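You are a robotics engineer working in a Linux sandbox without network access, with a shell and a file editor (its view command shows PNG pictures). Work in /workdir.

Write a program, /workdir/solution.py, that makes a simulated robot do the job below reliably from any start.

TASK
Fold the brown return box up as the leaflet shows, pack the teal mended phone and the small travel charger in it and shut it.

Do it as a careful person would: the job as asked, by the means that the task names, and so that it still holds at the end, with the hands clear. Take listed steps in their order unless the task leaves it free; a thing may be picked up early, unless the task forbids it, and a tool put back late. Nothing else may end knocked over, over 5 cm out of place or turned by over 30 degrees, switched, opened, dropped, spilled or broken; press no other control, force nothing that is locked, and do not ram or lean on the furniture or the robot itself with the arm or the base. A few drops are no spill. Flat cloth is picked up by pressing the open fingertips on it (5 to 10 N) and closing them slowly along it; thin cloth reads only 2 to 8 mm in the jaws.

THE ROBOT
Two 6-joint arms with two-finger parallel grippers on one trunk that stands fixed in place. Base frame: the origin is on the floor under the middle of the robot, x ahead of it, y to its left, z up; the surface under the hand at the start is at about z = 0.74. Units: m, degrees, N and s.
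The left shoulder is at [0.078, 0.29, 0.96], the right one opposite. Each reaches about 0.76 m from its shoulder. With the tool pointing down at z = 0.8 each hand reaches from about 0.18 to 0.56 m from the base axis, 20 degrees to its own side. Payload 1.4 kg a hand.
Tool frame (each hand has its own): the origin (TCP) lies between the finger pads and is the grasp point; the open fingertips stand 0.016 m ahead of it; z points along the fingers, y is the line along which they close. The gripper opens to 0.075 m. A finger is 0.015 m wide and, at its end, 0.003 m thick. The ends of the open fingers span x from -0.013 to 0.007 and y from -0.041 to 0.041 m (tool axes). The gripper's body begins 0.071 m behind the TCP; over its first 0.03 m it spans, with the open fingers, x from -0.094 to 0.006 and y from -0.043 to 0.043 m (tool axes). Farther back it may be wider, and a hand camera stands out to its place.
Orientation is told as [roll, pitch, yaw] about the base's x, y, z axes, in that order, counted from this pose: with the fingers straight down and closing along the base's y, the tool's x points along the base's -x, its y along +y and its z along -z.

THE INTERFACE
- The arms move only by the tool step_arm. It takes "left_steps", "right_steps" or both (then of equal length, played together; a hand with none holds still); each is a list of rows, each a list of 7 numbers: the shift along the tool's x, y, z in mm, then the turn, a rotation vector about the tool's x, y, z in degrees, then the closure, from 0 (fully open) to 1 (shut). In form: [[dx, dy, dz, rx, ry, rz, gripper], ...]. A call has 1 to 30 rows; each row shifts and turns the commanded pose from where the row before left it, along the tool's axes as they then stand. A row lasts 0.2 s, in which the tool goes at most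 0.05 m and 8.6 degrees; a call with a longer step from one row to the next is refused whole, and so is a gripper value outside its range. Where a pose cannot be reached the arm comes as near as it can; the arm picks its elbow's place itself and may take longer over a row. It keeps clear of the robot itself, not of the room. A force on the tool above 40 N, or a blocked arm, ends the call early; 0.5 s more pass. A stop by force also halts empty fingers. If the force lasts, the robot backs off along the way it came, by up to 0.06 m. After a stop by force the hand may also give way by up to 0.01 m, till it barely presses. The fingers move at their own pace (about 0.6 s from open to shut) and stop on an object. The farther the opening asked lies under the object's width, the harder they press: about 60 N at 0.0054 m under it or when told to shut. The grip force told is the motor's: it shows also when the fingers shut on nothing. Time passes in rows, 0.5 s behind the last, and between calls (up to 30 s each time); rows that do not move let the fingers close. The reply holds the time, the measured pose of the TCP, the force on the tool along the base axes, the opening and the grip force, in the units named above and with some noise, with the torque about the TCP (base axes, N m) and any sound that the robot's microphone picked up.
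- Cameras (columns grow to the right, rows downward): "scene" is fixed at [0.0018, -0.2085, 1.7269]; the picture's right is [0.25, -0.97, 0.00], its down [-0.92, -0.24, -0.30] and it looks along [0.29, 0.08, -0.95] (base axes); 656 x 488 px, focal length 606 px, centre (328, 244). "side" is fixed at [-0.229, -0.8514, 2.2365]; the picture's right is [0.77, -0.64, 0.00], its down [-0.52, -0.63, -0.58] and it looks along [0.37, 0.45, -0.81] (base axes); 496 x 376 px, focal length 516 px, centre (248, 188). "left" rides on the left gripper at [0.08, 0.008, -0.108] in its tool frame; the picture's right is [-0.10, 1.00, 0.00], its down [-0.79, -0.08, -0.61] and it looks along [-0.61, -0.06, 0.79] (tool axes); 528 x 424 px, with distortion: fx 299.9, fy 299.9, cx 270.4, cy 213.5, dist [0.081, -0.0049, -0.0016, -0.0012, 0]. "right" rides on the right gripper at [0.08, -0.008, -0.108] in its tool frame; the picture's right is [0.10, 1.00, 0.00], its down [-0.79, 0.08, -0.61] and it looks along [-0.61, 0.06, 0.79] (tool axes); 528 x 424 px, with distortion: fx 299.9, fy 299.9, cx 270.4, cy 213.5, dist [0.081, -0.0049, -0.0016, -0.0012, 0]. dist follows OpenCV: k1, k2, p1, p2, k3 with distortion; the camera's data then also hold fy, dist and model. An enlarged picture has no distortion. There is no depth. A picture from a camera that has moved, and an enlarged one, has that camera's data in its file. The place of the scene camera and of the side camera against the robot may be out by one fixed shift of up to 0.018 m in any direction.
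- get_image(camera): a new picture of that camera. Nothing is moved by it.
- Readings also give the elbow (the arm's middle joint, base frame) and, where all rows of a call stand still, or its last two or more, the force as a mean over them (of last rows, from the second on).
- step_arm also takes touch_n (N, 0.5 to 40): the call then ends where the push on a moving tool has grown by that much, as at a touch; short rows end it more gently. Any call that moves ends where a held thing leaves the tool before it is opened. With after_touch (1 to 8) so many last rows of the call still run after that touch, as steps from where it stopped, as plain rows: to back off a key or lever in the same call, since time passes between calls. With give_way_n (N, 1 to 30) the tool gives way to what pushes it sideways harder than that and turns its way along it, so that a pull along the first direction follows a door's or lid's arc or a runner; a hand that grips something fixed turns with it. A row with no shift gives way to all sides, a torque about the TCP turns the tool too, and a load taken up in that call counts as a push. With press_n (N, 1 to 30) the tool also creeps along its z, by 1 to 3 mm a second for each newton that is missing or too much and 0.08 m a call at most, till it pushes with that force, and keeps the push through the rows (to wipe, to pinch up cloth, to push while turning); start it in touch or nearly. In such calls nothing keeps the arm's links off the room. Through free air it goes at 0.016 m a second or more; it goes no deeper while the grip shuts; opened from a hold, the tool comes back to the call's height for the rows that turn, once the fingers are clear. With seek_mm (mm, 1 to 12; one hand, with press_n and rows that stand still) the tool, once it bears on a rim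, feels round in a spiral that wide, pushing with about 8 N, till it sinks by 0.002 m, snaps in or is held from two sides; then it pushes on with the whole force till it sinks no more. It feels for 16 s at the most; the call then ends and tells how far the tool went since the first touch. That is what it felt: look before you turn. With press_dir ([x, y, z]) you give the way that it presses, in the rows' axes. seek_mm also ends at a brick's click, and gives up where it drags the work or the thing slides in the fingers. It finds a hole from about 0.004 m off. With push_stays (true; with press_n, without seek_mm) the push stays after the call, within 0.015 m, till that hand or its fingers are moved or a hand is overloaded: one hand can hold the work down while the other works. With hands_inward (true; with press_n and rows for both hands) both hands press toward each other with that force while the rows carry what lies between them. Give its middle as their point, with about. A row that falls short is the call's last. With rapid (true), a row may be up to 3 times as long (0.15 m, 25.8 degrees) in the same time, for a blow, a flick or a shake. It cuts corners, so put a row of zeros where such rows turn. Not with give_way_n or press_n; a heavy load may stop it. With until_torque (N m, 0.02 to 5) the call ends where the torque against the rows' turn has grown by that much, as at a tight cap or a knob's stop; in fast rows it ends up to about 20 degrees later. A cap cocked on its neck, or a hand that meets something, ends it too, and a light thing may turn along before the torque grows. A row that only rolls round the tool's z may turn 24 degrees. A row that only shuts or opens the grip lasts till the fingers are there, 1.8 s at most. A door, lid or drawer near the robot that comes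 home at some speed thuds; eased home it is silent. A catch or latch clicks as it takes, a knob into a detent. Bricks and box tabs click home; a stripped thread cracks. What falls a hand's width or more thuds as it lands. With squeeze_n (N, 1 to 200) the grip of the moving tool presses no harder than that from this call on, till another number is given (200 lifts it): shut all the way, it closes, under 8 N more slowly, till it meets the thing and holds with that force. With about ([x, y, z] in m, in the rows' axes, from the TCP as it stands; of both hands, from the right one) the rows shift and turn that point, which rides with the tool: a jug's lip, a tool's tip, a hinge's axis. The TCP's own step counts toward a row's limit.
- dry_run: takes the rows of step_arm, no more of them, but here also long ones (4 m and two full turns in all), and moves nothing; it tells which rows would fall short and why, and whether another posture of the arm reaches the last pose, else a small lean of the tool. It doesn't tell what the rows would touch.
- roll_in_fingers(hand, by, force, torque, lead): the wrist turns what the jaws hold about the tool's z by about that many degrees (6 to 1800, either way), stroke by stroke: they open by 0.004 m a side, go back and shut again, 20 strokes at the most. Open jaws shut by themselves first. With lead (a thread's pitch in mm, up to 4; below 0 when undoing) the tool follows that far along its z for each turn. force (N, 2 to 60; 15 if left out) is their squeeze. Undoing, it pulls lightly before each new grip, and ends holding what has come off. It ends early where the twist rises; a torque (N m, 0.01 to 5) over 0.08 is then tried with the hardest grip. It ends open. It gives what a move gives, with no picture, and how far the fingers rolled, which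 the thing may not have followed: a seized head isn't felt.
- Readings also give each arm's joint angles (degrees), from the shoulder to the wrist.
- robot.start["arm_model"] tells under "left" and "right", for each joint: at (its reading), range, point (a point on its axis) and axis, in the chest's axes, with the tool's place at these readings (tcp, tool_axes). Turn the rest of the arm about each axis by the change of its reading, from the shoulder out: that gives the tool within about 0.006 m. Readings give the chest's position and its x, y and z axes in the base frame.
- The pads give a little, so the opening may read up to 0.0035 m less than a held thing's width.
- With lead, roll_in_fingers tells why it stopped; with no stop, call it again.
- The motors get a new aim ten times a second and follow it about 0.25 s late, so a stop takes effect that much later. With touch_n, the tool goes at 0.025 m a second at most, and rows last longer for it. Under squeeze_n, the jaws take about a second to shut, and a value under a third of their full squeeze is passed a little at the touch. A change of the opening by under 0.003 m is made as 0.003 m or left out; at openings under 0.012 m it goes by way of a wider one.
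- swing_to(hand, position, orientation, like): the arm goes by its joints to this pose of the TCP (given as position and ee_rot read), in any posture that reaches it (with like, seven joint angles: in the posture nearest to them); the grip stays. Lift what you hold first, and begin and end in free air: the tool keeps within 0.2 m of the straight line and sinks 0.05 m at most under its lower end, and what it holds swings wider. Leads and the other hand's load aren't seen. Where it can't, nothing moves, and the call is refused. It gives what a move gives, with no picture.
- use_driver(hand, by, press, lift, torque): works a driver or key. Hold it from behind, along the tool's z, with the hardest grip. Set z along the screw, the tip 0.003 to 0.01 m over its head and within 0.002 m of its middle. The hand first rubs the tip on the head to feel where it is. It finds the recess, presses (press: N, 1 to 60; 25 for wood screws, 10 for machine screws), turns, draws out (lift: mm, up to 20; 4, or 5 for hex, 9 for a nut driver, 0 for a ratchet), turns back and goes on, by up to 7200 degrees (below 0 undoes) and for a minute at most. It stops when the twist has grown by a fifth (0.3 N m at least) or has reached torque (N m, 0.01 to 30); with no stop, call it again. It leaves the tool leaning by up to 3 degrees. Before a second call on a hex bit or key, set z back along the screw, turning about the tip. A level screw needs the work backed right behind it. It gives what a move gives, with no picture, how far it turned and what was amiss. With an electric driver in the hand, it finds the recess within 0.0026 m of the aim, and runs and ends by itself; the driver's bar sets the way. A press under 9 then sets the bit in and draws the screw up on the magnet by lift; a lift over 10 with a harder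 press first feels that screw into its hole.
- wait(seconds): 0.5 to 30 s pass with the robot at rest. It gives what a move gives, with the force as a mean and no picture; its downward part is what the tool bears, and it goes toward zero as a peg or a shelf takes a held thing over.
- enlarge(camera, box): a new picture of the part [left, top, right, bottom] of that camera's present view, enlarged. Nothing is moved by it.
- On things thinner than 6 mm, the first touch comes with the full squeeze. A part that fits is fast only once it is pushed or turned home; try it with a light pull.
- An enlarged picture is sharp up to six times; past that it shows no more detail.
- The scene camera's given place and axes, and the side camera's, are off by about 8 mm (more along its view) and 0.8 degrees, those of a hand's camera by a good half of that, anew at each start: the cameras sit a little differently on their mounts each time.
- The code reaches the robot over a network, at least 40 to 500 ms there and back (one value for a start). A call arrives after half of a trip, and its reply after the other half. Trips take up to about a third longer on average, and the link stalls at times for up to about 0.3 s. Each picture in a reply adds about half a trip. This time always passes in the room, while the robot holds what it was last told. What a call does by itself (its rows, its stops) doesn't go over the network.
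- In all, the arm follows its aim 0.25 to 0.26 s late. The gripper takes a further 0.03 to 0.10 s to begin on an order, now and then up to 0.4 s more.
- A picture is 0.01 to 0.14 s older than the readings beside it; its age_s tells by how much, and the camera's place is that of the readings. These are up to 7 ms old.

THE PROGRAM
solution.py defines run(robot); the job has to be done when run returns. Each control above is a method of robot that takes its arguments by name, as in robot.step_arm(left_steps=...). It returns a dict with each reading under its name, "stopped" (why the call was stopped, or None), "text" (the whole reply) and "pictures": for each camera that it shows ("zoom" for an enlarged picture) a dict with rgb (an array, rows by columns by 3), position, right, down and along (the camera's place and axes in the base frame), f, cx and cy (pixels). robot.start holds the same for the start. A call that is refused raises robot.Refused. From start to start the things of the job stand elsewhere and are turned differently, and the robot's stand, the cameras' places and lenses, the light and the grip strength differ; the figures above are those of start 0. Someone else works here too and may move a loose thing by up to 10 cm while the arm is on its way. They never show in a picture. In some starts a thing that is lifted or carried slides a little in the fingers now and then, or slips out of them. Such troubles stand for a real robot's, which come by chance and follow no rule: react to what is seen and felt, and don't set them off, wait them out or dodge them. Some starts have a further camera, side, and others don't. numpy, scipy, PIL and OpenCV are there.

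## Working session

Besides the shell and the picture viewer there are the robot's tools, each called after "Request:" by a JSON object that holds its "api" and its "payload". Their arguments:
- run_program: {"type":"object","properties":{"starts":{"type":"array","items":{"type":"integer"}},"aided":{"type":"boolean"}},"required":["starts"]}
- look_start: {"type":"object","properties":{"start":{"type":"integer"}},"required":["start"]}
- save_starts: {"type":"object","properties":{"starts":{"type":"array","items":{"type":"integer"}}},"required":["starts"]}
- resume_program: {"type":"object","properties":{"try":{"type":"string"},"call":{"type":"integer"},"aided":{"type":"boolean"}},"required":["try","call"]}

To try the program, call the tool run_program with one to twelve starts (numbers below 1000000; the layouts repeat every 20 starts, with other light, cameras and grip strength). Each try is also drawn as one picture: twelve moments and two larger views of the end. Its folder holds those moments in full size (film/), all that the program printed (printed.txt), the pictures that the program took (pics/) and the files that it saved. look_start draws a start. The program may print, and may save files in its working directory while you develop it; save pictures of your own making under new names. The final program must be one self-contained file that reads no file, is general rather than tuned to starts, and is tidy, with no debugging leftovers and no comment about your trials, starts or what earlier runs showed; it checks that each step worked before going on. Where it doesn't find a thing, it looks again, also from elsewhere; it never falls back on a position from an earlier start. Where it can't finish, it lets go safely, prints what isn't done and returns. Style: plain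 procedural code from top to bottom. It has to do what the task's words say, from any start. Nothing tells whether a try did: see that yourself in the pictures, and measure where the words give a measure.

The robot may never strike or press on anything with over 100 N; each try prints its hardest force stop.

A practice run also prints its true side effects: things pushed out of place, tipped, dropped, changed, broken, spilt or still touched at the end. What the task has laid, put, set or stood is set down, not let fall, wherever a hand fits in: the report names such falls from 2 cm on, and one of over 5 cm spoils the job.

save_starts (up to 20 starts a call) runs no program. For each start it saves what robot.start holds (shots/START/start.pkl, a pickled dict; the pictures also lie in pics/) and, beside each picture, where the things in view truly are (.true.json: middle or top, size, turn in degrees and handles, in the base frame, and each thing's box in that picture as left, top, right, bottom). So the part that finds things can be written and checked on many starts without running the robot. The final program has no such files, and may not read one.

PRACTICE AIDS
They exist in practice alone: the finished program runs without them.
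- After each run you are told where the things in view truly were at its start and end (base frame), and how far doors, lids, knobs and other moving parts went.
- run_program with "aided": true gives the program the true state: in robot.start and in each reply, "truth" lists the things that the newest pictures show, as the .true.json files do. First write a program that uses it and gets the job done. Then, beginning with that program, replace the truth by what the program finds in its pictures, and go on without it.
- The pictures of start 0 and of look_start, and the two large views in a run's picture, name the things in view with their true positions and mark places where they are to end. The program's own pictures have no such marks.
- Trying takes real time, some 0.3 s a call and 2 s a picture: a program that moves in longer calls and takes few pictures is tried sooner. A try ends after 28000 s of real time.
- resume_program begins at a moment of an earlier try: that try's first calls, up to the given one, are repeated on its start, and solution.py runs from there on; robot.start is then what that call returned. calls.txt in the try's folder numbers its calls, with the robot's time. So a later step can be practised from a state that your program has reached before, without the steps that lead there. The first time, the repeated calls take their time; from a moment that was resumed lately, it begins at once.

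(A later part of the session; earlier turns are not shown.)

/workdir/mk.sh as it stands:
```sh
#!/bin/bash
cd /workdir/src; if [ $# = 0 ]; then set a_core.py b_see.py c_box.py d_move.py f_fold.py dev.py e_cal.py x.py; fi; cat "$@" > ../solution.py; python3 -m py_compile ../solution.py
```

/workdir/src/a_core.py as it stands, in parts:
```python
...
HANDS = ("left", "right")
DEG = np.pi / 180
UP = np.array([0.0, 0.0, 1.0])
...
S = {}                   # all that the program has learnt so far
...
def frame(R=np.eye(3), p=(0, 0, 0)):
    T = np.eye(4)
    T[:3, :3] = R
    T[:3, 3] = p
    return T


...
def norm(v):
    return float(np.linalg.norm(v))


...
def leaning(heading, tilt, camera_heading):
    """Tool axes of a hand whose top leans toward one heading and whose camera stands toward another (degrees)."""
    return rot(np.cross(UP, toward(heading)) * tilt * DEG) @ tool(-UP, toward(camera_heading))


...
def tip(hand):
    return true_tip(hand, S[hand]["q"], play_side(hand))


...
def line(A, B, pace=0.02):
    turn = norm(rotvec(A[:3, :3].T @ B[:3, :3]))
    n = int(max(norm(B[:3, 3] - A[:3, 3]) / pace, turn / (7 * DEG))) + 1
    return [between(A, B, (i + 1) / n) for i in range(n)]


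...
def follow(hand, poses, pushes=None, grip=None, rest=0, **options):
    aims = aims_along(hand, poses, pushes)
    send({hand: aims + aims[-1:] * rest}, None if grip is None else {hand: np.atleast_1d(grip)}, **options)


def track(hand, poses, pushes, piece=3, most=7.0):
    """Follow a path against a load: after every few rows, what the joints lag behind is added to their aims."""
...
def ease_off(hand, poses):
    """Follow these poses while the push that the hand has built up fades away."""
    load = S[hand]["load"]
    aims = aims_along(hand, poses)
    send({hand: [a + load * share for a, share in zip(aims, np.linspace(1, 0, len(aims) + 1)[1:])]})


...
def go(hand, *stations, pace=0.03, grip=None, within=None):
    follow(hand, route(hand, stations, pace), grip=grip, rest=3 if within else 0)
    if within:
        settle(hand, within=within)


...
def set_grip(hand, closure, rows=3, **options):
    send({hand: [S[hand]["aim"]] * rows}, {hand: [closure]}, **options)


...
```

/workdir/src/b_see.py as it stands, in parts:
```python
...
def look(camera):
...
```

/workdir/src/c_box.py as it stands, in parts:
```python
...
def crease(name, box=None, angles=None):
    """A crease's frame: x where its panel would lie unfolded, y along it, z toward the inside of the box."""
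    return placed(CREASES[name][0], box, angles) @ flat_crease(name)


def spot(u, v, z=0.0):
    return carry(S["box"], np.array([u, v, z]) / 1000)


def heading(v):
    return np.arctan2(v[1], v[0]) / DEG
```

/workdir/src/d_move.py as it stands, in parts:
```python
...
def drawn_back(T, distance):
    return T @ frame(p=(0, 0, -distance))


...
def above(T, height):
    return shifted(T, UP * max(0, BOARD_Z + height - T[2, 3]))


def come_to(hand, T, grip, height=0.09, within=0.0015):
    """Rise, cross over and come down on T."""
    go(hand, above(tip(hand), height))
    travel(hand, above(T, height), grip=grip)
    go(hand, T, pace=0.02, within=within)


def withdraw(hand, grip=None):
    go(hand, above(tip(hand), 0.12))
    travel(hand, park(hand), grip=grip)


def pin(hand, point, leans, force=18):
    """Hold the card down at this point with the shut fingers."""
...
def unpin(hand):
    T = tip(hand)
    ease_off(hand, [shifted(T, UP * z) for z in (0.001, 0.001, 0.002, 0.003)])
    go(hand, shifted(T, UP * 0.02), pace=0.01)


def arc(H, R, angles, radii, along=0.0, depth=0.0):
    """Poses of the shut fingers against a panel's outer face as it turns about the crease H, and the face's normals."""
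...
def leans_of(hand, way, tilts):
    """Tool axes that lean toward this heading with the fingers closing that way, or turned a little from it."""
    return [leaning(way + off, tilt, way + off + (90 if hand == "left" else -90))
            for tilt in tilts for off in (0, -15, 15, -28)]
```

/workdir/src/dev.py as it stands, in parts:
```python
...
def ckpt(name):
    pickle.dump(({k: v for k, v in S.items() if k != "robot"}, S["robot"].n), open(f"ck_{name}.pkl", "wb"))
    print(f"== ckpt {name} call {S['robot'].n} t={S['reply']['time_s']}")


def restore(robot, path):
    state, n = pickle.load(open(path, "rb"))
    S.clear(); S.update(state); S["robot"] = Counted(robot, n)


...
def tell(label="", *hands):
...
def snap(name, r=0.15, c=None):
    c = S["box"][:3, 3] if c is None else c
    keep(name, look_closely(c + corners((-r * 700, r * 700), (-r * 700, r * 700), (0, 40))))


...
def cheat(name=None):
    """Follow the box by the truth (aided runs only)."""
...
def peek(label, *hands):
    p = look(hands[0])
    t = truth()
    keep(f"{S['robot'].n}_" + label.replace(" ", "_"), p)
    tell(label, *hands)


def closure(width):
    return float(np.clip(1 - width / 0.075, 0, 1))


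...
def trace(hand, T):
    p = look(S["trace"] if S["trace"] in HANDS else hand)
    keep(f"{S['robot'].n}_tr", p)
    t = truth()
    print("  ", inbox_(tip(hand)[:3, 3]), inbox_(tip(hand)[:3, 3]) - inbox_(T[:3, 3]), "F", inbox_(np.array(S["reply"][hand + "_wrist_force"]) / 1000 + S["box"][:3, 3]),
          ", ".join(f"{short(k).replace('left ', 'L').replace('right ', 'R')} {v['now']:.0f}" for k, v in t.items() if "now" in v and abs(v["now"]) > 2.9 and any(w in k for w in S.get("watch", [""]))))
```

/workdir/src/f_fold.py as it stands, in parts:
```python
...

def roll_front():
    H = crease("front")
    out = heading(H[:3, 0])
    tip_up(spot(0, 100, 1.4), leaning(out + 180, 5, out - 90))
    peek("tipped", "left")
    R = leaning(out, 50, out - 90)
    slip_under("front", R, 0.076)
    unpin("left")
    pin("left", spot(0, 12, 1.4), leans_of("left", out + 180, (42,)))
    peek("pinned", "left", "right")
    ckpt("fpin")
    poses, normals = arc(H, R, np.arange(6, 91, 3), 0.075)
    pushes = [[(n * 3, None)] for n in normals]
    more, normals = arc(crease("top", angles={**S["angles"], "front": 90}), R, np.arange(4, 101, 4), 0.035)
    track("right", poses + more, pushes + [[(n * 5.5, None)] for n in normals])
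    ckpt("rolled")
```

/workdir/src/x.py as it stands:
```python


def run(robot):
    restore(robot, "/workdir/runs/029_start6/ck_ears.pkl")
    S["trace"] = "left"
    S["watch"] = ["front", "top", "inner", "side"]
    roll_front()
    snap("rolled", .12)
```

```bash
cd /workdir && cat src/b_see.py
```

```text
# ---------------------------------------------------------------- the blank (mm; u to its right, v toward the lid)

HALF_OUTLINE = [
    (27.5, -145.3), (30.5, -148.3), (60.5, -148.3), (63, -145.3), (75.8, -145.3), (78.7, -107.7), (79, -102),
    (83.3, -102), (83.3, -68), (82, -62), (82.5, -59), (84.8, -59), (84.8, -109.3), (109.3, -109.3), (119, -89.5),
    (119, -59), (121, -59), (121, 59), (119, 59), (119, 85), (109, 105), (85, 105), (85, 59), (82, 59), (82, 102),
    (78.3, 102), (78.3, 107.3), (83.5, 108.2), (88.3, 111.3), (96.3, 119.5), (102.5, 129), (108.4, 141),
    (108.4, 195.5), (78.3, 208), (78.3, 215), (72.3, 215.5), (60.5, 245.3)]
OUTLINE = np.array(HALF_OUTLINE + [(-u, v) for u, v in HALF_OUTLINE[::-1]]) / 1000


def edge_samples(polygon, step, shortest):
    """Points along a polygon's longer edges, with the outward normals."""
    turn = np.sign(cv2.contourArea(polygon.astype(np.float32), True))
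    points, normals = [], []
    for a, b in zip(polygon, np.roll(polygon, -1, 0)):
        length = norm(b - a)
        if length >= shortest:
            n = max(1, int((length - 0.003) / step))
            for t in (np.arange(n) + 0.5) / n:
                points.append(a + (b - a) * (0.0015 + t * (length - 0.003)) / length)
                normals.append(turn * np.array([b[1] - a[1], a[0] - b[0]]) / length)
    return np.array(points), np.array(normals)


def lying(x, y, yaw):
    return frame(rz(yaw), (x, y, BOARD_Z + CARD / 2))


# ---------------------------------------------------------------- cameras

def camera_frame(picture):
    u, _, v = np.linalg.svd(np.stack([picture["right"], picture["down"], picture["along"]], 1))
    return frame(u @ v, picture["position"])


def pixels(picture, X):
    """Where points given in the camera's own axes fall in the picture."""
    depth = np.maximum(X[..., 2], 1e-3)
    x, y = X[..., 0] / depth, X[..., 1] / depth
    if picture.get("dist") is not None:
        k1, k2, p1, p2, k3 = picture["dist"]
        r2 = np.minimum(x * x + y * y, 4)
        k = 1 + r2 * (k1 + r2 * (k2 + r2 * k3))
        x, y = x * k + 2 * p1 * x * y + p2 * (r2 + 2 * x * x), y * k + p1 * (r2 + 2 * y * y) + 2 * p2 * x * y
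    return np.stack([picture["cx"] + picture["f"] * x, picture["cy"] + picture.get("fy", picture["f"]) * y], -1)


def project(picture, X):
    return pixels(picture, carry(inv(picture["pose"]), X))


def hand_camera(hand, q, side, fix=None):
    fix = S[hand]["fix"] if fix is None else fix
    return true_tip(hand, q, side, fix) @ S[hand]["mount"] @ nudge(fix[12:18])


def look(camera):
    picture = dict(S["robot"].get_image(camera=camera)["pictures"][camera])
    if camera in HANDS:
        picture.update(hand=camera, q=S[camera]["q"], side=play_side(camera), width=S[camera]["width"])
        picture["pose"] = hand_camera(camera, picture["q"], picture["side"])
    else:
        picture["pose"] = camera_frame(picture) @ nudge(S.get("scene_fix", np.zeros(6)))
    picture["hidden"] = robot_mask(picture)
    return picture


def look_closely(points):
    """An enlarged part of the scene camera's view that holds these points."""
    view = S["scene"]
    spots = project(view, points)
    middle, half = (spots.max(0) + spots.min(0)) / 2, (spots.max(0) - spots.min(0)) / 2 + 8
    size = np.array(view["rgb"].shape[1::-1])
    half = size * np.clip((half / size).max(), 1 / 12, 0.5)
    middle = np.clip(middle, half, size - half)
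    box = [int(v) for v in (*(middle - half), *(middle + half))]
    picture = dict(S["robot"].enlarge(camera="scene", box=box)["pictures"]["zoom"])
    picture["pose"] = camera_frame(picture) @ nudge(S.get("scene_fix", np.zeros(6)))
    picture["hidden"] = robot_mask(picture)
    return picture


def corners(xs, ys, zs):
    return np.array([(x, y, z) for x in xs for y in ys for z in zs]) / 1000


def hand_shapes(width):
    """Convex pieces of a gripper, in the axes of its fingertips."""
    shapes = []
    for s in (-1, 1):
        half = width * 500
        cuts = [corners((back, 7), (s * half, s * (half + thick)), (-depth,))
                for depth, back, thick in ((0, -6, 2.5), (29, -32, 8), (52, -55, 18), (77, -98, 28), (90, -98, 28))]
        shapes += [np.vstack(pair) for pair in zip(cuts, cuts[1:])]
    return shapes + [corners((-98, 10), (-48 - width * 100, 48 + width * 100), (-82, -112))]


def arm_shapes(hand):
    """Convex pieces of a whole arm as it stands, in the base frame."""
    T = tip(hand)
    shapes = [carry(T, s) for s in hand_shapes(S[hand]["width"])]
    shapes += [carry(T, corners((-80, -8), (-36, 36), (-110, -165))), carry(T, corners((-20, 80), (-2, 18), (-117, -133))),
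               carry(T, corners((72, 112), (-20, 24), (-106, -146)))]
    joints = links(hand, S[hand]["q"])[:4]
    ball = np.vstack([corners((-577, 577), (-577, 577), (-577, 577)), np.eye(3), -np.eye(3)])
    for a, b, radius in zip(joints, joints[1:], (0.06, 0.055, 0.065)):
        shapes.append(np.vstack([a + ball * radius, b + ball * radius]))
    return shapes


def robot_mask(picture):
    """The part of a picture that the robot may cover."""
    mask = np.zeros(picture["rgb"].shape[:2], np.uint8)
    for hand in HANDS:
        shapes = arm_shapes(hand)
        for shape in shapes[:9] if picture.get("hand") == hand else shapes:
            X = carry(inv(picture["pose"]), shape)
            if (X[:, 2] > 0.01).sum() > 2:
                spots = np.clip(pixels(picture, X[X[:, 2] > 0.01]), -5000, 5000)
                cv2.fillConvexPoly(mask, cv2.convexHull(spots.astype(np.int32)), 1)
    grow = 9 if S.get("calibrated") else 31
    return cv2.dilate(mask, np.ones((grow, grow), np.uint8)) > 0


def sample(image, spots):
    spots = spots.astype(np.float32)
    return cv2.remap(image, spots[..., 0], spots[..., 1], cv2.INTER_LINEAR, borderValue=(np.nan,) * 3)


def brownness(picture):
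    rgb = cv2.GaussianBlur(picture["rgb"].astype(np.float32), (0, 0), 0.7)
    return rgb[..., 0] - rgb[..., 2]


def steepest_fall(image, spots, normals, reach):
    """How far along each normal the image falls most steeply, and by how much."""
    steps = np.arange(-reach - 1, reach + 1.01, 0.5)
    profile = sample(image, spots[:, None] + steps[None, :, None] * normals[:, None])
    fall = profile[:, :-4] - profile[:, 4:]
    seen = np.isfinite(fall[:, fall.shape[1] // 2])
    fall = np.nan_to_num(fall)
    i, k = np.arange(len(fall)), np.clip(fall.argmax(1), 1, fall.shape[1] - 2)
    a, b, c = fall[i, k - 1], fall[i, k], fall[i, k + 1]
    return steps[2:-2][k] + 0.5 * np.clip(0.5 * (a - c) / np.minimum(a - 2 * b + c, -1e-6), -1, 1), b * seen


def from_above(picture, image, xs, ys, z):
    """The image as a map of the plane at height z: rows along x, columns along y."""
    x, y = np.meshgrid(xs, ys, indexing="ij")
    X = carry(inv(picture["pose"]), np.stack([x, y, np.full_like(x, z)], -1))
    spots = pixels(picture, X)
    spots[X[..., 2] < 0.02] = -9
    return sample(image, spots)


def warmth(picture):
    rgb = cv2.GaussianBlur(picture["rgb"].astype(np.float32), (0, 0), 0.8)
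    return (rgb[..., 0] - rgb[..., 2]) / (rgb[..., 0] + rgb[..., 2] + 10)


def search_blank(picture):
    """The best match of the blank's outline on the table, and how clearly it stands out."""
    cell, half = 0.005, 56
    xs, ys = np.arange(-0.1, 1.0, cell), np.arange(-0.5, 0.75, cell)
    image = warmth(picture)
    image[picture["hidden"]] = np.nan
    view = from_above(picture, image, xs, ys, BOARD_Z + CARD)
    known = np.isfinite(view).astype(np.float32)
    view = np.nan_to_num(view)
    best = (-1, None)
    for yaw in np.arange(0, 360, 5) * DEG:
        inside = np.zeros((2 * half + 1,) * 2, np.uint8)
        cv2.fillPoly(inside, [np.int32(((OUTLINE @ rz(yaw)[:2, :2].T)[:, ::-1] / cell + half) * 16)], 1, shift=4)
        around = cv2.dilate(inside, np.ones((9, 9), np.uint8)) - inside
        rim = inside - cv2.erode(inside, np.ones((9, 9), np.uint8))
        means = []
        for part in (rim, around):
            part = (part / part.sum()).astype(np.float32)
            share = cv2.matchTemplate(known, part, cv2.TM_CCORR)
            means.append(cv2.matchTemplate(view, part, cv2.TM_CCORR) / np.maximum(share, 0.01))
        score = (means[0] - means[1]) * np.sqrt(np.clip(share, 0, 1)) * (share > 0.4)
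        i, j = np.unravel_index(score.argmax(), score.shape)
        if score[i, j] > best[0]:
            best = (score[i, j], lying(xs[i + half], ys[j + half], yaw))
    return best


def fit_blank(picture, guess, reaches=(30, 20, 10, 5, 3, 3)):
    """The flat blank's pose in the camera's axes, by its outline, with the weight that it deserves."""
    points, normals = edge_samples(OUTLINE, 0.003, 0.008)
    keep = (np.abs(np.abs(points[:, 0]) - 0.0835) > 0.0035) | (np.abs(points[:, 1]) > 0.11)
    points, normals = points[keep], np.c_[normals[keep], np.zeros(keep.sum())]
    image = brownness(picture)
    image[picture["hidden"]] = np.nan
    first = pose = inv(picture["pose"]) @ guess
    for reach in reaches:
        facing = ((inv(pose)[:2, 3] - points) * normals[:, :2]).sum(1) > 0
        X = np.c_[points, np.where(facing, -CARD / 2, CARD / 2)]
        spots = pixels(picture, carry(pose, X))
        along = pixels(picture, carry(pose, X + np.cross(UP, normals) * 0.001)) - spots
        across = along[:, ::-1] * (1, -1) / np.maximum(np.linalg.norm(along, axis=1), 1e-9)[:, None]
        across *= np.sign((across * (pixels(picture, carry(pose, X + normals * 0.001)) - spots)).sum(1))[:, None]
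        offset, fall = steepest_fall(image, spots, across, reach)
        good = (fall > 8) & (carry(pose, X)[:, 2] > 0.02)
        if good.sum() < 40:
            return None
        X, across, found = X[good], across[good], (spots + offset[:, None] * across)[good]
        for _ in range(4):
            misses = [((pixels(picture, carry(pose @ nudge(x), X)) - found) * across).sum(1)
                      for x in np.vstack([np.zeros(6), np.eye(6) * 1e-5])]
            miss, J = misses[0], (np.array(misses[1:]) - misses[0]).T / 1e-5
            weight = 1 / (1 + (miss / max(0.5, reach / 6)) ** 2) ** (2 if reach < 8 else 1)
            H = J.T @ (J * weight[:, None])
            prior = np.diag([1e3, 1e3, 1e3, 1e3, 1e3, 1e2]) * reach ** 2
            moved = inv(first) @ pose
            pull = prior @ np.r_[moved[:3, 3], rotvec(moved[:3, :3])]
            pose = pose @ nudge(-np.linalg.solve(H + prior, J.T @ (weight * miss) + pull))
    close = np.abs(miss) < 1
    if close.sum() < 50 or close.mean() < 0.7:
        return None
    return pose, np.linalg.inv(H + np.eye(6))


def find_edge(picture):
    """The board's left edge, as a frame on it whose y points off the board; None where it doesn't show."""
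    image = np.log(cv2.GaussianBlur(picture["rgb"].astype(np.float32).sum(2), (0, 0), 0.7) + 10)
    image[picture["hidden"]] = np.nan
    xs, ys = np.arange(0.15, 0.9, 0.004), np.arange(-0.1, 0.6, 0.001)
    view = from_above(picture, image, xs, ys, BOARD_Z)
    blank = np.zeros(view.shape, np.uint8)
    spots = carry(S["box"], np.c_[OUTLINE, 0 * OUTLINE[:, 0]])
    cv2.fillPoly(blank, [np.int32((spots[:, 1::-1] - (ys[0], xs[0])) / (0.001, 0.004))], 1)
    view[cv2.dilate(blank, np.ones((9, 33), np.uint8)) > 0] = np.nan
    rise = np.nan_to_num(np.roll(view, -3, 1) - np.roll(view, 3, 1))
    board = np.nanmedian(view[38:90, :int((S["box"][1, 3] - ys[0]) * 1000)])
    step = np.nan_to_num(np.roll(view, -20, 1) - np.roll(view, 20, 1))
    dark = np.maximum(np.roll(view, 20, 1), np.roll(view, 40, 1)) < board + 0.25
    rise = np.clip(rise, 0, None) * ((step > 0.2) & dark)
    rows, best = np.arange(len(xs)), (0, None)
    for slope in np.arange(-0.3, 0.3, 0.004):
        columns = np.arange(170, 530)[:, None] + np.int32(np.round(slope * (xs - 0.4) * 1000))
        score = np.minimum(rise[rows, np.clip(columns, 8, len(ys) - 9)], 0.4).sum(1)
        if score.max() > best[0]:
            best = (score.max(), np.clip(columns[score.argmax()], 8, len(ys) - 9))
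    if best[0] < 5:
        return None
    near = rise[rows[:, None], best[1][:, None] + np.arange(-7, 8)] ** 2
    strength = near.max(1)
    good = strength > 0.4 * np.percentile(strength[strength > 0.02], 70)
    found = ys[best[1]] + near @ np.arange(-7, 8) / np.maximum(near.sum(1), 1e-9) / 1000
    dx, dy, x, y = cv2.fitLine(np.float32(np.c_[xs, found][good] * 1000), cv2.DIST_WELSCH, 1.0, 0.01, 0.001).ravel()
    return frame(rz(np.arctan(dy / dx)), (0.4, (y + (400 - x) * dy / dx) / 1000, BOARD_Z))


def find_apexes(picture):
    """The corners of the two open fingertips, where they show against something bright."""
    image = cv2.GaussianBlur(picture["rgb"][..., 0].astype(np.float32), (0, 0), 0.7)
    found = []
    for s in (-1, 1):
        T = inv(S[picture["hand"]]["mount"])
        guess = pixels(picture, carry(T, np.array([APEX * (1, s, 1), APEX * (1, s, 1) + (0, s * 0.0044, -0.024)])))
        x, y = guess[0].astype(int)
        patch = image[y - 50:y + 60, x - 45:x + 45]
        low, high = np.percentile(patch, [4, 60])
        dark = (patch < (low + high) / 2).astype(np.uint8)
        count, labels = cv2.connectedComponents(cv2.morphologyEx(dark, cv2.MORPH_OPEN, np.ones((4, 4), np.uint8)))
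        finger = labels == np.bincount(labels[-1], minlength=count + 1)[1:].argmax() + 1
        rows, columns = np.nonzero(finger)
        if high < 2 * low or not len(rows) or not 10 < rows.min() < 90 or finger[rows.min() + 6].sum() > 22:
            return None
        top = np.array([columns[rows <= rows.min() + 1].mean() + x - 45, rows.min() + y - 50.0])
        down = unit(guess[1] - guess[0])
        out = s * np.array([down[1], -down[0]])
        edge = top + np.arange(7, 26)[:, None] * down
        offset, fall = steepest_fall(-image, edge, np.tile(out, (len(edge), 1)), 6)
        slope, side = np.polyfit(np.arange(7, 26), offset, 1)
        end, fall_end = steepest_fall(-image, top + (side - np.arange(2, 4.1))[:, None] * out, np.tile(-down, (3, 1)), 4)
        if min(fall.min(), fall_end.min()) < 0.2 * (high - low) or abs(slope) > 0.15:
            return None
        found.append(top + side * out - end.mean() * down)
    return np.array(found)


# ---------------------------------------------------------------- calibration

APEX = np.array([0.005, 0.0406, -0.0003])      # outer corner of an open fingertip on the camera's side
# Per arm: joint zeros, shift and tilt of its foot, shift and turn of its camera on the mount.
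FIX_GUESS = np.r_[np.zeros(10), -1.0 * DEG, np.zeros(7)]
FIX_SPREAD = np.r_[np.array([1, 1, 1, 3, 3, 3]) * DEG, [0.005] * 3, np.array([0.2, 0.3, 0.05]) * DEG,
                   [0.006] * 3, [0.4 * DEG] * 3]
SCENE_SPREAD = np.r_[[0.012] * 3, [0.8 * DEG] * 3]
VIEW_NOISE = np.diag(np.r_[[0.0005] * 3, [0.1 * DEG] * 3] ** 2)


def use_view(picture, reaches=(30, 20, 10, 5, 3, 3)):
    """Add a picture of the flat blank to what the calibration goes by."""
    fit = fit_blank(picture, S["box"], reaches)
    if fit is None:
        return False
    hand = picture.get("hand")
    view = dict(seen=fit[0], weight=np.linalg.cholesky(np.linalg.inv(fit[1] + VIEW_NOISE)).T, spell=len(S["spells"]) - 1)
    if hand:
        S[hand]["views"].append(dict(view, q=picture["q"], side=picture["side"]))
        apexes = find_apexes(picture) if picture["width"] > 0.074 else None
        if apexes is not None:
            S[hand]["apexes"].append(apexes)
            S[hand]["lens"] = {k: picture[k] for k in ("f", "fy", "cx", "cy", "dist") if k in picture}
    else:
        S["scene_views"].append(dict(view, pose=camera_frame(picture)))
    return True


def calibrate():
    """Find the errors of both arms and of the cameras, and the blank's places, that explain all views best."""
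    def unpack(x):
        fixes = {hand: FIX_GUESS + FIX_SPREAD * x[18 * i:18 * i + 18] for i, hand in enumerate(HANDS)}
        return fixes, SCENE_SPREAD * x[36:42], [lying(*p) for p in x[42:].reshape(-1, 3) * 0.01]

    def misfit(view, camera, box):
        D = inv(view["seen"]) @ inv(camera) @ box
        return view["weight"] @ np.r_[D[:3, 3], cv2.Rodrigues(D[:3, :3])[0].ravel()]

    def misfits(x):
        fixes, scene, boxes = unpack(x)
        out = [misfit(v, v["pose"] @ nudge(scene), boxes[v["spell"]]) for v in S["scene_views"]]
        for hand in HANDS:
            out += [misfit(v, hand_camera(hand, v["q"], v["side"], fixes[hand]), boxes[v["spell"]]) for v in S[hand]["views"]]
            if S[hand]["apexes"]:
                X = carry(inv(S[hand]["mount"] @ nudge(fixes[hand][12:])), [APEX * (1, -1, 1), APEX])
                out.append((pixels(S[hand]["lens"], X) - np.median(S[hand]["apexes"], 0)).ravel() / 0.4)
        return np.concatenate(out + [x[:42]])

    start = np.r_[S["errors"], np.ravel([(*T[:2, 3], yaw_of(T)) for T in S["spells"]]) * 100]
    result = least_squares(misfits, start, loss="soft_l1", f_scale=2.0, xtol=1e-5, ftol=1e-4, max_nfev=25)
    fixes, S["scene_fix"], S["spells"] = unpack(result.x)
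    S["errors"], S["box"] = result.x[:42], S["spells"][-1]
    S["scene"]["pose"] = camera_frame(S["scene"]) @ nudge(S["scene_fix"])
    for hand in HANDS:
        S[hand]["fix"] = fixes[hand]
    return result.fun


def viewpoint(hand, target, R, distance):
    """The fingertips' pose from which the hand camera has the target just ahead of the fingers."""
    return frame(R, target - R @ (S[hand]["mount"][:3, 3] + distance * unit([-0.38, 0, 0.92])))


def park(hand):
    return frame(tool(-UP, [-1, 0, 0]), (0.22, 0.46 if hand == "left" else -0.46, 0.96))
```

```bash
cd /workdir && ls runs/030_start6 runs/030_start6/film && cat runs/030_start6/printed.txt && ls w
```

```text
runs/030_start6:
calls.txt
ck_fpin.pkl
ck_rolled.pkl
film
film.png
p_258_tipped.pkl
p_258_tipped.png
p_273_pinned.pkl
p_273_pinned.png
p_275_tr.pkl
p_275_tr.png
p_277_tr.pkl
p_277_tr.png
p_279_tr.pkl
p_279_tr.png
p_281_tr.pkl
p_281_tr.png
p_283_tr.pkl
p_283_tr.png
p_285_tr.pkl
p_285_tr.png
p_287_tr.pkl
p_287_tr.png
p_289_tr.pkl
p_289_tr.png
p_291_tr.pkl
p_291_tr.png
p_293_tr.pkl
p_293_tr.png
p_295_tr.pkl
p_295_tr.png
p_297_tr.pkl
p_297_tr.png
p_299_tr.pkl
p_299_tr.png
p_301_tr.pkl
p_301_tr.png
p_303_tr.pkl
p_303_tr.png
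p_305_tr.pkl
p_305_tr.png
p_307_tr.pkl
p_307_tr.png
p_309_tr.pkl
p_309_tr.png
p_rolled.pkl
p_rolled.png
pics
printed.txt
solution.py

runs/030_start6/film:
00_216s.png
01_229s.png
02_244s.png
03_274s.png
04_289s.png
05_308s.png
06_326s.png
07_346s.png
08_365s.png
09_408s.png
10_429s.png
11_446s.png
tipped ltip [  1.3 100.5  -6.6] w 0.0 F [0.7 1.3 9. ] box [0.344, 0.145, 0.757] 2.0 tilt 8 | back -2, lid 10, Rback ear 79, Lback ear 50, Lwing 1, Rside 64, Lside 66, Rfront ear 79, Lfront ear 84 
pinned ltip [ 5.  13.4 -1.8] w 0.0 F [-1.8  3.4 25.2] rtip [   1.5 -139.5   -3.5] w 0.0 F [-2.2 -2.5  6.6] box [0.344, 0.145, 0.747] 2.0 tilt 0 | inner 1, top 2, front 4, Rside 69, Rback ear 42, Lback ear 50, Lside 66, Rfront ear 79, Lfront ear 84 
== ckpt fpin call 273 t=418.9
   [   1.3 -135.1   16.3] [1.3 0.5 3.4] F [ 2.3 -1.3 -2.3] inner 6, top 7, front 13, Rside 69, Lside 66, Rfront ear 79, Lfront ear 84
   [   1.9 -130.3   27.9] [1.9 2.4 3.7] F [ 0.4 -2.2 -2.6] inner 7, top 8, front 20, Rside 69, Lside 66, Rfront ear 79, Lfront ear 84
   [   1.9 -127.1   34.2] [ 1.9  0.9 -0.7] F [ 0.6 -2.2 -2.9] inner 7, top 8, front 25, Rside 69, Lside 66, Rfront ear 79, Lfront ear 84
   [   1.4 -120.4   45.4] [1.4 1.4 0.6] F [ 0.4 -2.7 -2.8] inner 7, top 8, front 34, Rside 69, Lside 66, Rfront ear 79, Lfront ear 84
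   [  -1.6 -113.8   52.7] [-1.6  0.2 -1.1] F [ 0.  -1.9 -2.9] inner 7, top 8, front 42, Rside 69, Lside 66, Lfront ear 84, Rfront ear 79
   [  -1.6 -105.2   60.2] [-1.6 -0.3 -1.2] F [-0.1 -1.7 -2.3] inner 7, top 8, front 50, Rside 69, Lside 66, Lfront ear 84, Rfront ear 79
   [ -1.8 -94.4  67.4] [-1.8  0.2  0. ] F [ 0.4 -2.4 -1.6] inner 7, top 8, front 59, Rside 69, Lfront ear 84, Lside 66, Rfront ear 79
   [ -0.9 -82.7  75.4] [-0.9  0.8  3.6] F [-2.1 -2.7  0.4] inner 7, top 8, front 68, Rside 69, Lfront ear 84, Lside 66, Rfront ear 80
   [ -0.1 -70.3  79.3] [-0.1  1.5  5. ] F [-2.  -4.3  3.2] inner 7, top 8, front 76, Rside 69, Lfront ear 84, Rfront ear 84, Lside 66
   [ -0.  -52.   80.2] [-0.   9.2  6. ] F [-2.8 -2.1  1.8] inner 7, top 8, front 89, Rside 69, Lfront ear 90, Rfront ear 90, Lside 66
   [  1.5 -49.   78.3] [1.5 4.5 5.1] F [-2.4 -3.   3.5] inner 7, top 8, front 92, Rside 69, Rfront ear 94, Lfront ear 94, Lside 66
   [  2.1 -41.3  76. ] [2.1 4.9 5.5] F [-2.4 -1.7  5.9] inner 8, top 10, front 96, Rside 69, Rfront ear 105, Lfront ear 103, Lside 66
   [  2.6 -36.5  73.6] [2.6 3.2 7.3] F [-2.4 -1.1  7.1] inner 11, top 13, front 96, Rside 69, Rfront ear 108, Lfront ear 106, Lside 66
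   [  2.6 -36.8  57. ] [ 2.6 -2.1 -4.6] F [-0.8 -2.5  6.3] inner 12, top 24, front 99, Rfront ear 121, Lfront ear 115, Rside 69, Lside 66
   [  1.3 -39.2  49.5] [ 1.3 -8.3 -6.4] F [-0.6 -2.9  7.9] inner 9, top 23, front 104, Lfront ear 131, Rside 69, Rfront ear 143, Lside 64
   [  0.7 -36.3  46.3] [ 0.7 -8.1 -3.2] F [-1.6 -3.9 10.4] inner 8, top 27, front 107, Lfront ear 141, Rside 67, Rfront ear 152, Lside 62
   [  0.6 -30.5  39.3] [ 0.6 -3.8 -3.5] F [-2.4 -3.   8.5] top 53, inner 8, front 110, Lfront ear 146, Rfront ear 153, Rside 64, Lside 60
   [  0.7 -28.4  35.8] [ 0.7 -1.7  0.1] F [-1.5 -2.6 10.1] top 60, inner 8, front 112, Lfront ear 154, Rfront ear 154, Rside 61, Lside 60
== ckpt rolled call 309 t=445.1
a.png
b.png
base.py
cal.pkl
crop.py
e1.py
geo.py
kin.py
lay.pkl
lay.py
m.png
mont.py
rect.png
rect.py
sc0.png
sc12.png
sc16.png
sc4.png
sc8.png
t1.py
t10.py
t11.py
t12.py
t13.py
t14.py
t2.py
t3.py
t4.py
t5.py
t6.py
t7.py
t8.py
t9.py
```

View /workdir/runs/030_start6/p_rolled.png

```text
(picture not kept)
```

View /workdir/runs/030_start6/film.png

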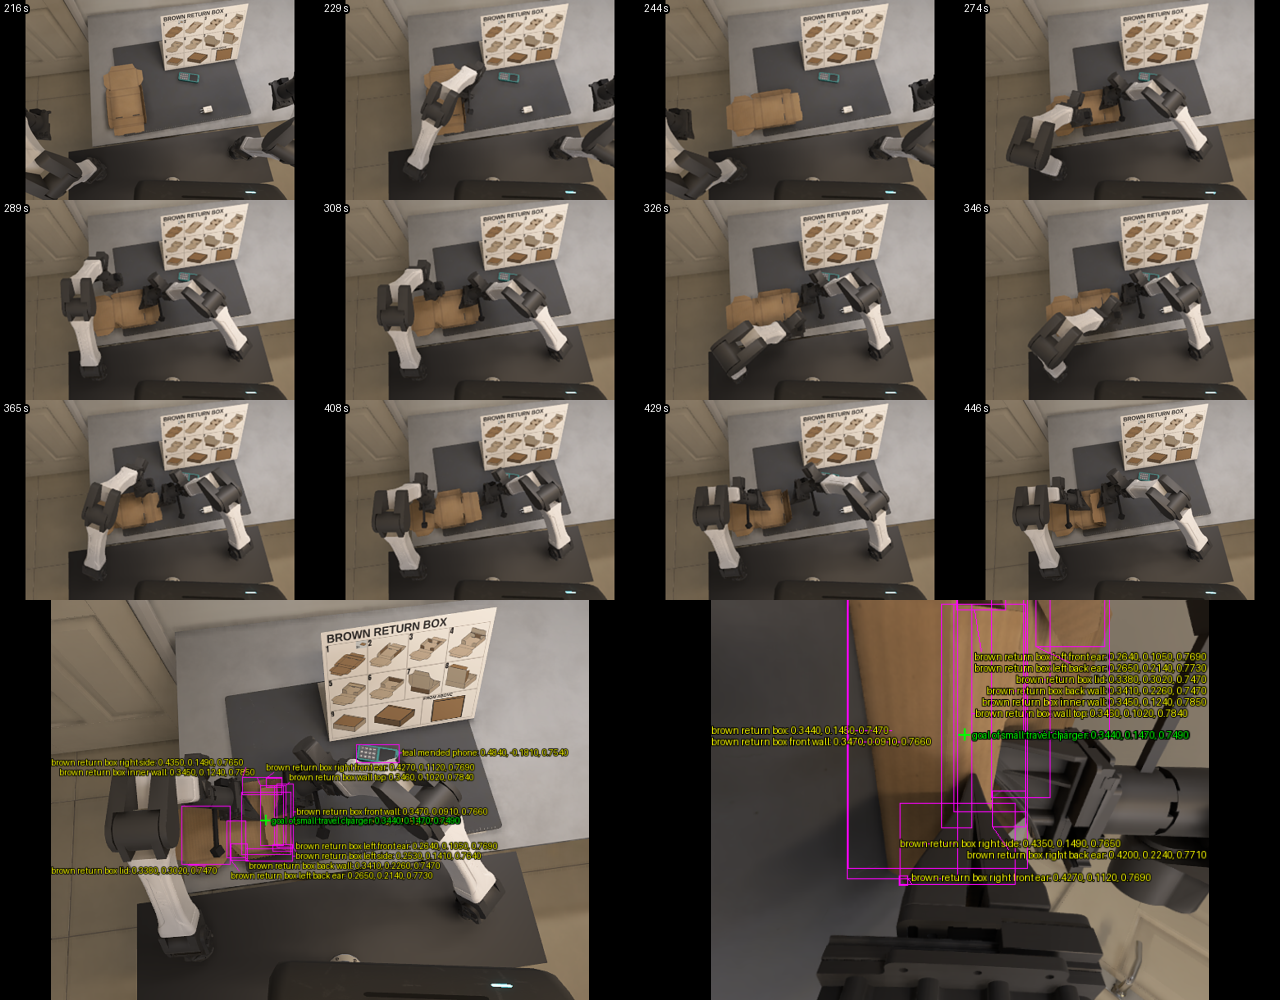

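```bash
cd /workdir && python3 - <<'E'
import json,glob
for f in sorted(glob.glob('shots/6/**/*.true.json',recursive=True))[:3]:
    print(f)
    d=json.load(open(f))
    print(json.dumps(d)[:5000])
    break
E
ls shots/6 shots/6/pics 2>/dev/null | head -30
```

```text
shots/6/pics/000_left.true.json
{"time_s": 0.0, "things": [{"name": "brown return box", "centre": [0.405, 0.143, 0.747], "size": [0.163, 0.123, 0.003], "yaw": -92.0, "tilt": 0, "foot_top_z": [0.746, 0.749], "box": [-2, 164, 121, 249]}, {"name": "teal mended phone", "centre": [0.484, -0.181, 0.754], "size": [0.112, 0.046, 0.017], "yaw": -107.0, "tilt": 0, "foot_top_z": [0.746, 0.763]}, {"name": "brown return box inside", "top": [0.407, 0.143, 0.749], "size": [0.136, 0.086], "yaw": -92.0}, {"name": "small travel charger", "centre": [0.29, -0.237, 0.757], "size": [0.062, 0.032, 0.023], "yaw": 96.0, "tilt": 0, "foot_top_z": [0.746, 0.769]}, {"name": "brown return box left front ear", "centre": [0.327, 0.247, 0.747], "handles": [[0.308, 0.24, 0.747]], "moves": "turns", "axis": [0.04, 1.0, 0.0], "pivot": [0.351, 0.247, 0.747], "now": -0.0, "shut_open": [90.0, 0.0], "box": [62, 125, 114, 168]}, {"name": "brown return box left side", "centre": [0.409, 0.244, 0.747], "moves": "turns", "axis": [1.0, -0.04, 0.0], "pivot": [0.408, 0.225, 0.747], "now": -0.0, "shut_open": [90.0, 0.0], "box": [82, 165, 142, 238]}, {"name": "brown return box inner wall", "centre": [0.278, 0.148, 0.747], "handles": [[0.267, 0.149, 0.747]], "moves": "turns", "axis": [0.04, 1.0, 0.0], "pivot": [0.298, 0.147, 0.747], "now": 0.0, "shut_open": [90.0, 0.0], "box": [-5, 91, 58, 135]}, {"name": "brown return box left back ear", "centre": [0.489, 0.241, 0.747], "handles": [[0.505, 0.232, 0.747]], "moves": "turns", "axis": [-0.04, -1.0, 0.0], "pivot":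 [0.467, 0.242, 0.747], "now": 0.0, "shut_open": [90.0, 0.0]}, {"name": "brown return box wall top", "centre": [0.301, 0.147, 0.747], "moves": "turns", "axis": [0.04, 1.0, 0.0], "pivot": [0.304, 0.147, 0.747], "now": 0.0, "shut_open": [90.0, 0.0], "box": [-3, 127, 62, 141]}, {"name": "brown return box front wall", "centre": [0.324, 0.146, 0.747], "moves": "turns", "axis": [0.04, 1.0, 0.0], "pivot": [0.343, 0.146, 0.747], "now": -0.0, "shut_open": [90.0, 0.0], "box": [-3, 132, 82, 173]}]}
shots/6:
pics
start.pkl

shots/6/pics:
000_left.json
000_left.png
000_left.true.json
000_right.json
000_right.png
000_right.true.json
000_scene.json
000_scene.png
000_scene.true.json
000_side.json
000_side.png
000_side.true.json
```

```bash
cd /workdir && ls -la runs/ | head -40; ls runs/00[1-4]*/pics | head -40; cat w/mont.py w/crop.py
```

```text
total 144
drwxr-xr-x 36 agent agent 4096 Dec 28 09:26 .
drwxr-xr-x  9 agent agent 4096 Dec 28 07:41 ..
drwxr-xr-x  4 agent agent 4096 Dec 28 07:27 002_start4
drwxr-xr-x  4 agent agent 4096 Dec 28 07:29 003_start4
drwxr-xr-x  4 agent agent 4096 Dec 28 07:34 004_start0
drwxr-xr-x  4 agent agent 4096 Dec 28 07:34 004_start15
drwxr-xr-x  4 agent agent 4096 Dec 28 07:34 004_start6
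drwxr-xr-x  4 agent agent 4096 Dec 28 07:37 005_start4
drwxr-xr-x  4 agent agent 4096 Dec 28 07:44 006_start6
drwxr-xr-x  3 agent agent 4096 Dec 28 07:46 007_start6
drwxr-xr-x  4 agent agent 4096 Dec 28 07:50 008_start6
drwxr-xr-x  4 agent agent 4096 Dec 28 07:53 009_start6
drwxr-xr-x  4 agent agent 4096 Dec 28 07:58 010_start6
drwxr-xr-x  4 agent agent 4096 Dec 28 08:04 011_start6
drwxr-xr-x  4 agent agent 4096 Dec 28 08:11 012_start6
drwxr-xr-x  4 agent agent 4096 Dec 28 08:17 013_start6
drwxr-xr-x  4 agent agent 4096 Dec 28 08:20 014_start6
drwxr-xr-x  4 agent agent 4096 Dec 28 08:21 015_start6
drwxr-xr-x  4 agent agent 4096 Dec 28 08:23 016_start6
drwxr-xr-x  4 agent agent 4096 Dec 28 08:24 017_start6
drwxr-xr-x  4 agent agent 4096 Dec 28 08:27 018_start6
drwxr-xr-x  4 agent agent 4096 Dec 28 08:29 019_start6
drwxr-xr-x  4 agent agent 4096 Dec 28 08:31 020_start6
drwxr-xr-x  4 agent agent 4096 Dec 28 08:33 021_start6
drwxr-xr-x  4 agent agent 4096 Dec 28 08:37 022_start6
drwxr-xr-x  4 agent agent 4096 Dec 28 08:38 023_start6
drwxr-xr-x  4 agent agent 4096 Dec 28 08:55 024_start10
drwxr-xr-x  4 agent agent 4096 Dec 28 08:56 024_start13
drwxr-xr-x  4 agent agent 4096 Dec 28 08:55 024_start2
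drwxr-xr-x  4 agent agent 4096 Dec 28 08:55 024_start6
drwxr-xr-x  4 agent agent 4096 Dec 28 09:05 025_start6
drwxr-xr-x  4 agent agent 4096 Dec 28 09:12 026_start6
drwxr-xr-x  4 agent agent 4096 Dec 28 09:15 027_start6
drwxr-xr-x  4 agent agent 4096 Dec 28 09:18 028_start6
drwxr-xr-x  4 agent agent 4096 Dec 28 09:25 029_start6
drwxr-xr-x  4 agent agent 4096 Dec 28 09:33 030_start6
runs/002_start4/pics:
000_left.json
000_left.png
000_right.json
000_right.png
000_scene.json
000_scene.png
000_side.json
000_side.png
001_zoom.json
001_zoom.png
002_zoom.json
002_zoom.png
003_zoom.json
003_zoom.png
004_zoom.json
004_zoom.png
005_zoom.json
005_zoom.png
006_zoom.json
006_zoom.png
007_zoom.json
007_zoom.png
008_zoom.json
008_zoom.png
009_zoom.json
009_zoom.png
010_zoom.json
010_zoom.png

runs/003_start4/pics:
000_left.json
000_left.png
000_right.json
000_right.png
000_scene.json
000_scene.png
000_side.json
000_side.png
030_left.json
import sys,cv2,numpy as np
def mont(files,out,cols=2,w=656,gain=1.0):
    ims=[]
    for f in files:
        im=cv2.imread(f) if isinstance(f,str) else f
        h=int(w*0.78)
        s=min(w/im.shape[1],h/im.shape[0]); im=cv2.resize(im,None,fx=s,fy=s,interpolation=cv2.INTER_AREA if s<1 else cv2.INTER_CUBIC)
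        if gain!=1: im=(255*(im/255.)**(1/gain)).astype(np.uint8)
        c=np.zeros((h,w,3),np.uint8); c[:im.shape[0],:im.shape[1]]=im[:h,:w]
        if isinstance(f,str): cv2.putText(c,f.split('/')[-1][:-4],(4,16),0,.55,(0,255,255),1,cv2.LINE_AA)
        ims.append(c)
    while len(ims)%cols: ims.append(0*ims[0])
    cv2.imwrite(out,np.vstack([np.hstack(ims[i:i+cols]) for i in range(0,len(ims),cols)]))
if __name__=='__main__':
    mont(sys.argv[4:],'/workdir/w/m.png',int(sys.argv[1]),int(sys.argv[2]),float(sys.argv[3]))
import cv2, numpy as np, sys
x0,y0,x1,y1,z,cols=map(float,sys.argv[1:7]); cols=int(cols); ims=[]
for n in sys.argv[7:]:
    im=cv2.imread(n)[int(y0):int(y1),int(x0):int(x1)]
    im=cv2.resize((255*(im/255.)**.6).astype(np.uint8),None,fx=z,fy=z,interpolation=cv2.INTER_CUBIC)
    cv2.putText(im,n.split('/')[-1][2:-4],(5,20),0,.7,(0,255,255),1); ims.append(im)
while len(ims)%cols: ims.append(ims[0]*0)
cv2.imwrite("/workdir/w/m.png",np.vstack([np.hstack(ims[i:i+cols]) for i in range(0,len(ims),cols)]))
```

```bash
cd /workdir && python3 w/mont.py 4 400 1.0 runs/002_start4/pics/*_zoom.png
```

```text
(no output)
```

View /workdir/w/m.png

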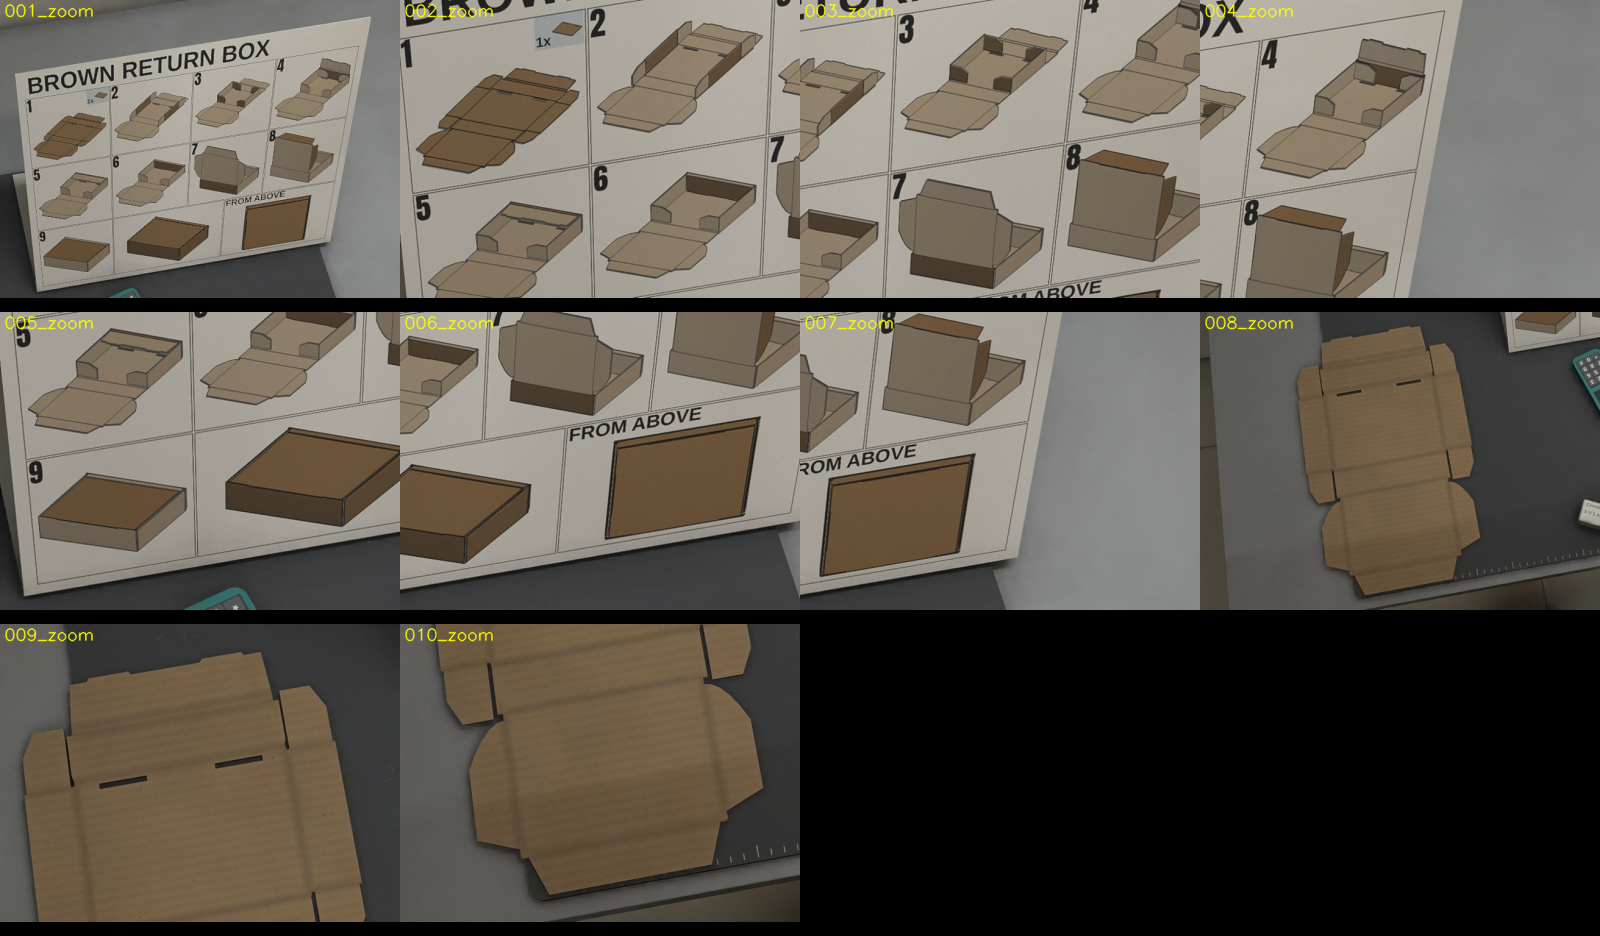

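```bash
cd /workdir && python3 - <<'E'
import re
s=open('src/f_fold.py').read()
i=s.index('def roll_front')
s=s[:i]+'''def crease_front():
    H = crease("front")
    out = heading(H[:3, 0])
    R = leaning(out, 50, out - 90)
    poses, normals = arc(H, R, np.arange(6, 52, 3), 0.075)
    track("right", poses, [[(n * 2.5, None)] for n in normals])
    ease_off("right", poses[::-2] + arc(H, R, [3], 0.075)[0])
    peek("front begun", "right")
    unpin("left")
    pin("left", spot(-20, -90, 1.4), leans_of("left", out + 180, (48,)), 20)
    peek("pinned", "left", "right")
    angles = np.r_[np.arange(10, 131, 4), 130]
    poses, normals = arc(crease("top", angles={**S["angles"], "front": 0}), R, angles, 0.035)
    track("right", poses, [[(n * 4, None)] for n in normals])
    ease_off("right", poses[-5:14:-1])
    go("right", drawn_back(tip("right"), 0.05), pace=0.008)
    unpin("left")
    peek("creased", "left", "right")


def straddle(out, outer, lean, width):
    """The right hand's pose with one fingertip at this point (v, z in mm) and the other nearer the box's middle."""
    R = leaning(out, lean, out - 90)
    across = R[:, 1] * np.sign(R[:, 1] @ S["box"][:3, 1])
    return frame(R, spot(0, *outer) + across * width / 2000)


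def roll_front():
    out = heading(-S["box"][:3, 1])
    pin("left", spot(-25, 15, 1.4), leans_of("left", out + 180, (42,)))
    peek("pinned", "left")
    ckpt("fpin2")
    way = [(v, 3) for v in np.arange(-112, -86, 4)] + [(-61.6 - 26 * np.cos(a) - 1.4 * np.sin(a), 26 * np.sin(a)) for a in np.arange(20, 91, 7) * DEG]
    poses = [straddle(out, p, 45, 66) for p in way]
    come_to("right", poses[0], closure(0.066))
    inward = S["box"][:3, 1]
    track("right", poses, [[(inward * f, None)] for f in np.interp(np.arange(len(way)), (2, 10), (0, 4.5))])
    ckpt("up")
    for total, radius in ((60, 36), (75, 35), (90, 34), (105, 30), (120, 27), (135, 25), (150, 22), (165, 20)):
        top = min(total, 90) * DEG
        a = total * DEG
        inner = np.array([-61.6, 39.1]) + 7 * np.array([np.sin(top), np.cos(top)]) + (radius - 7 * (total <= 90)) * np.array([np.sin(a), np.cos(a)]) + 1.4 * np.array([-np.cos(a), np.sin(a)])
        outer = np.array([-63, min(26, inner[1])])
        d = inner - outer
        T = straddle(out, outer, np.arctan2(d[1], d[0]) / DEG, norm(d))
        f = inward * np.interp(total, (60, 120), (4.5, 2)) - UP * np.interp(total, (60, 90, 135, 165), (0, 3, 4, 2))
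        poses = line(S["right"]["goal"], T)
        follow("right", poses, [[(f, None)]] * len(poses), grip=np.linspace(S["right"]["grip"], closure(norm(d) / 1000), len(poses) + 1)[1:], rest=1)
        print(total, "w", norm(d), S["right"]["width"], end=""); trace("right", T)
    ckpt("down")
    T = straddle(out, (-63, 20), 0, 9.8)
    follow("right", [T] * 4, [[(inward * 2 - UP * 2, None)]] * 4, grip=1.0, rest=2, squeeze_n=30)
    tell("squeezed", "right"); trace("right", T)
    print(S["reply"].get("text", "")[-300:])
'''
open('src/f_fold.py','w').write(s)
open('src/x.py','w').write('''

def run(robot):
    restore(robot, "/workdir/runs/030_start6/ck_fpin.pkl")
    S["trace"] = "left"
    S["watch"] = ["front", "top", "inner", "side"]
    crease_front()
    ckpt("creased")
    roll_front()
    ckpt("squeezed")
    set_grip("right", closure(0.03), squeeze_n=200)
    go("right", above(tip("right"), 0.08), pace=0.01)
    unpin("left")
    for hand in HANDS:
        withdraw(hand)
    cheat("front")
    snap("front2", .12)
    ckpt("front")
''')
s=open('src/dev.py').read()
s=s.replace('''    p = look(S["trace"] if S["trace"] in HANDS else hand)
''','''    snd = S["reply"].get("text", "")
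    snd = [l for l in snd.splitlines() if "sound" in l or "click" in l or "thud" in l]
    if snd: print(snd)
    p = look(S["trace"] if S["trace"] in HANDS else hand)
''')
open('src/dev.py','w').write(s)
E
./mk.sh && grep -n "sound\|micro" -r runs/0*/printed.txt | head
```

```text
(no output)
```

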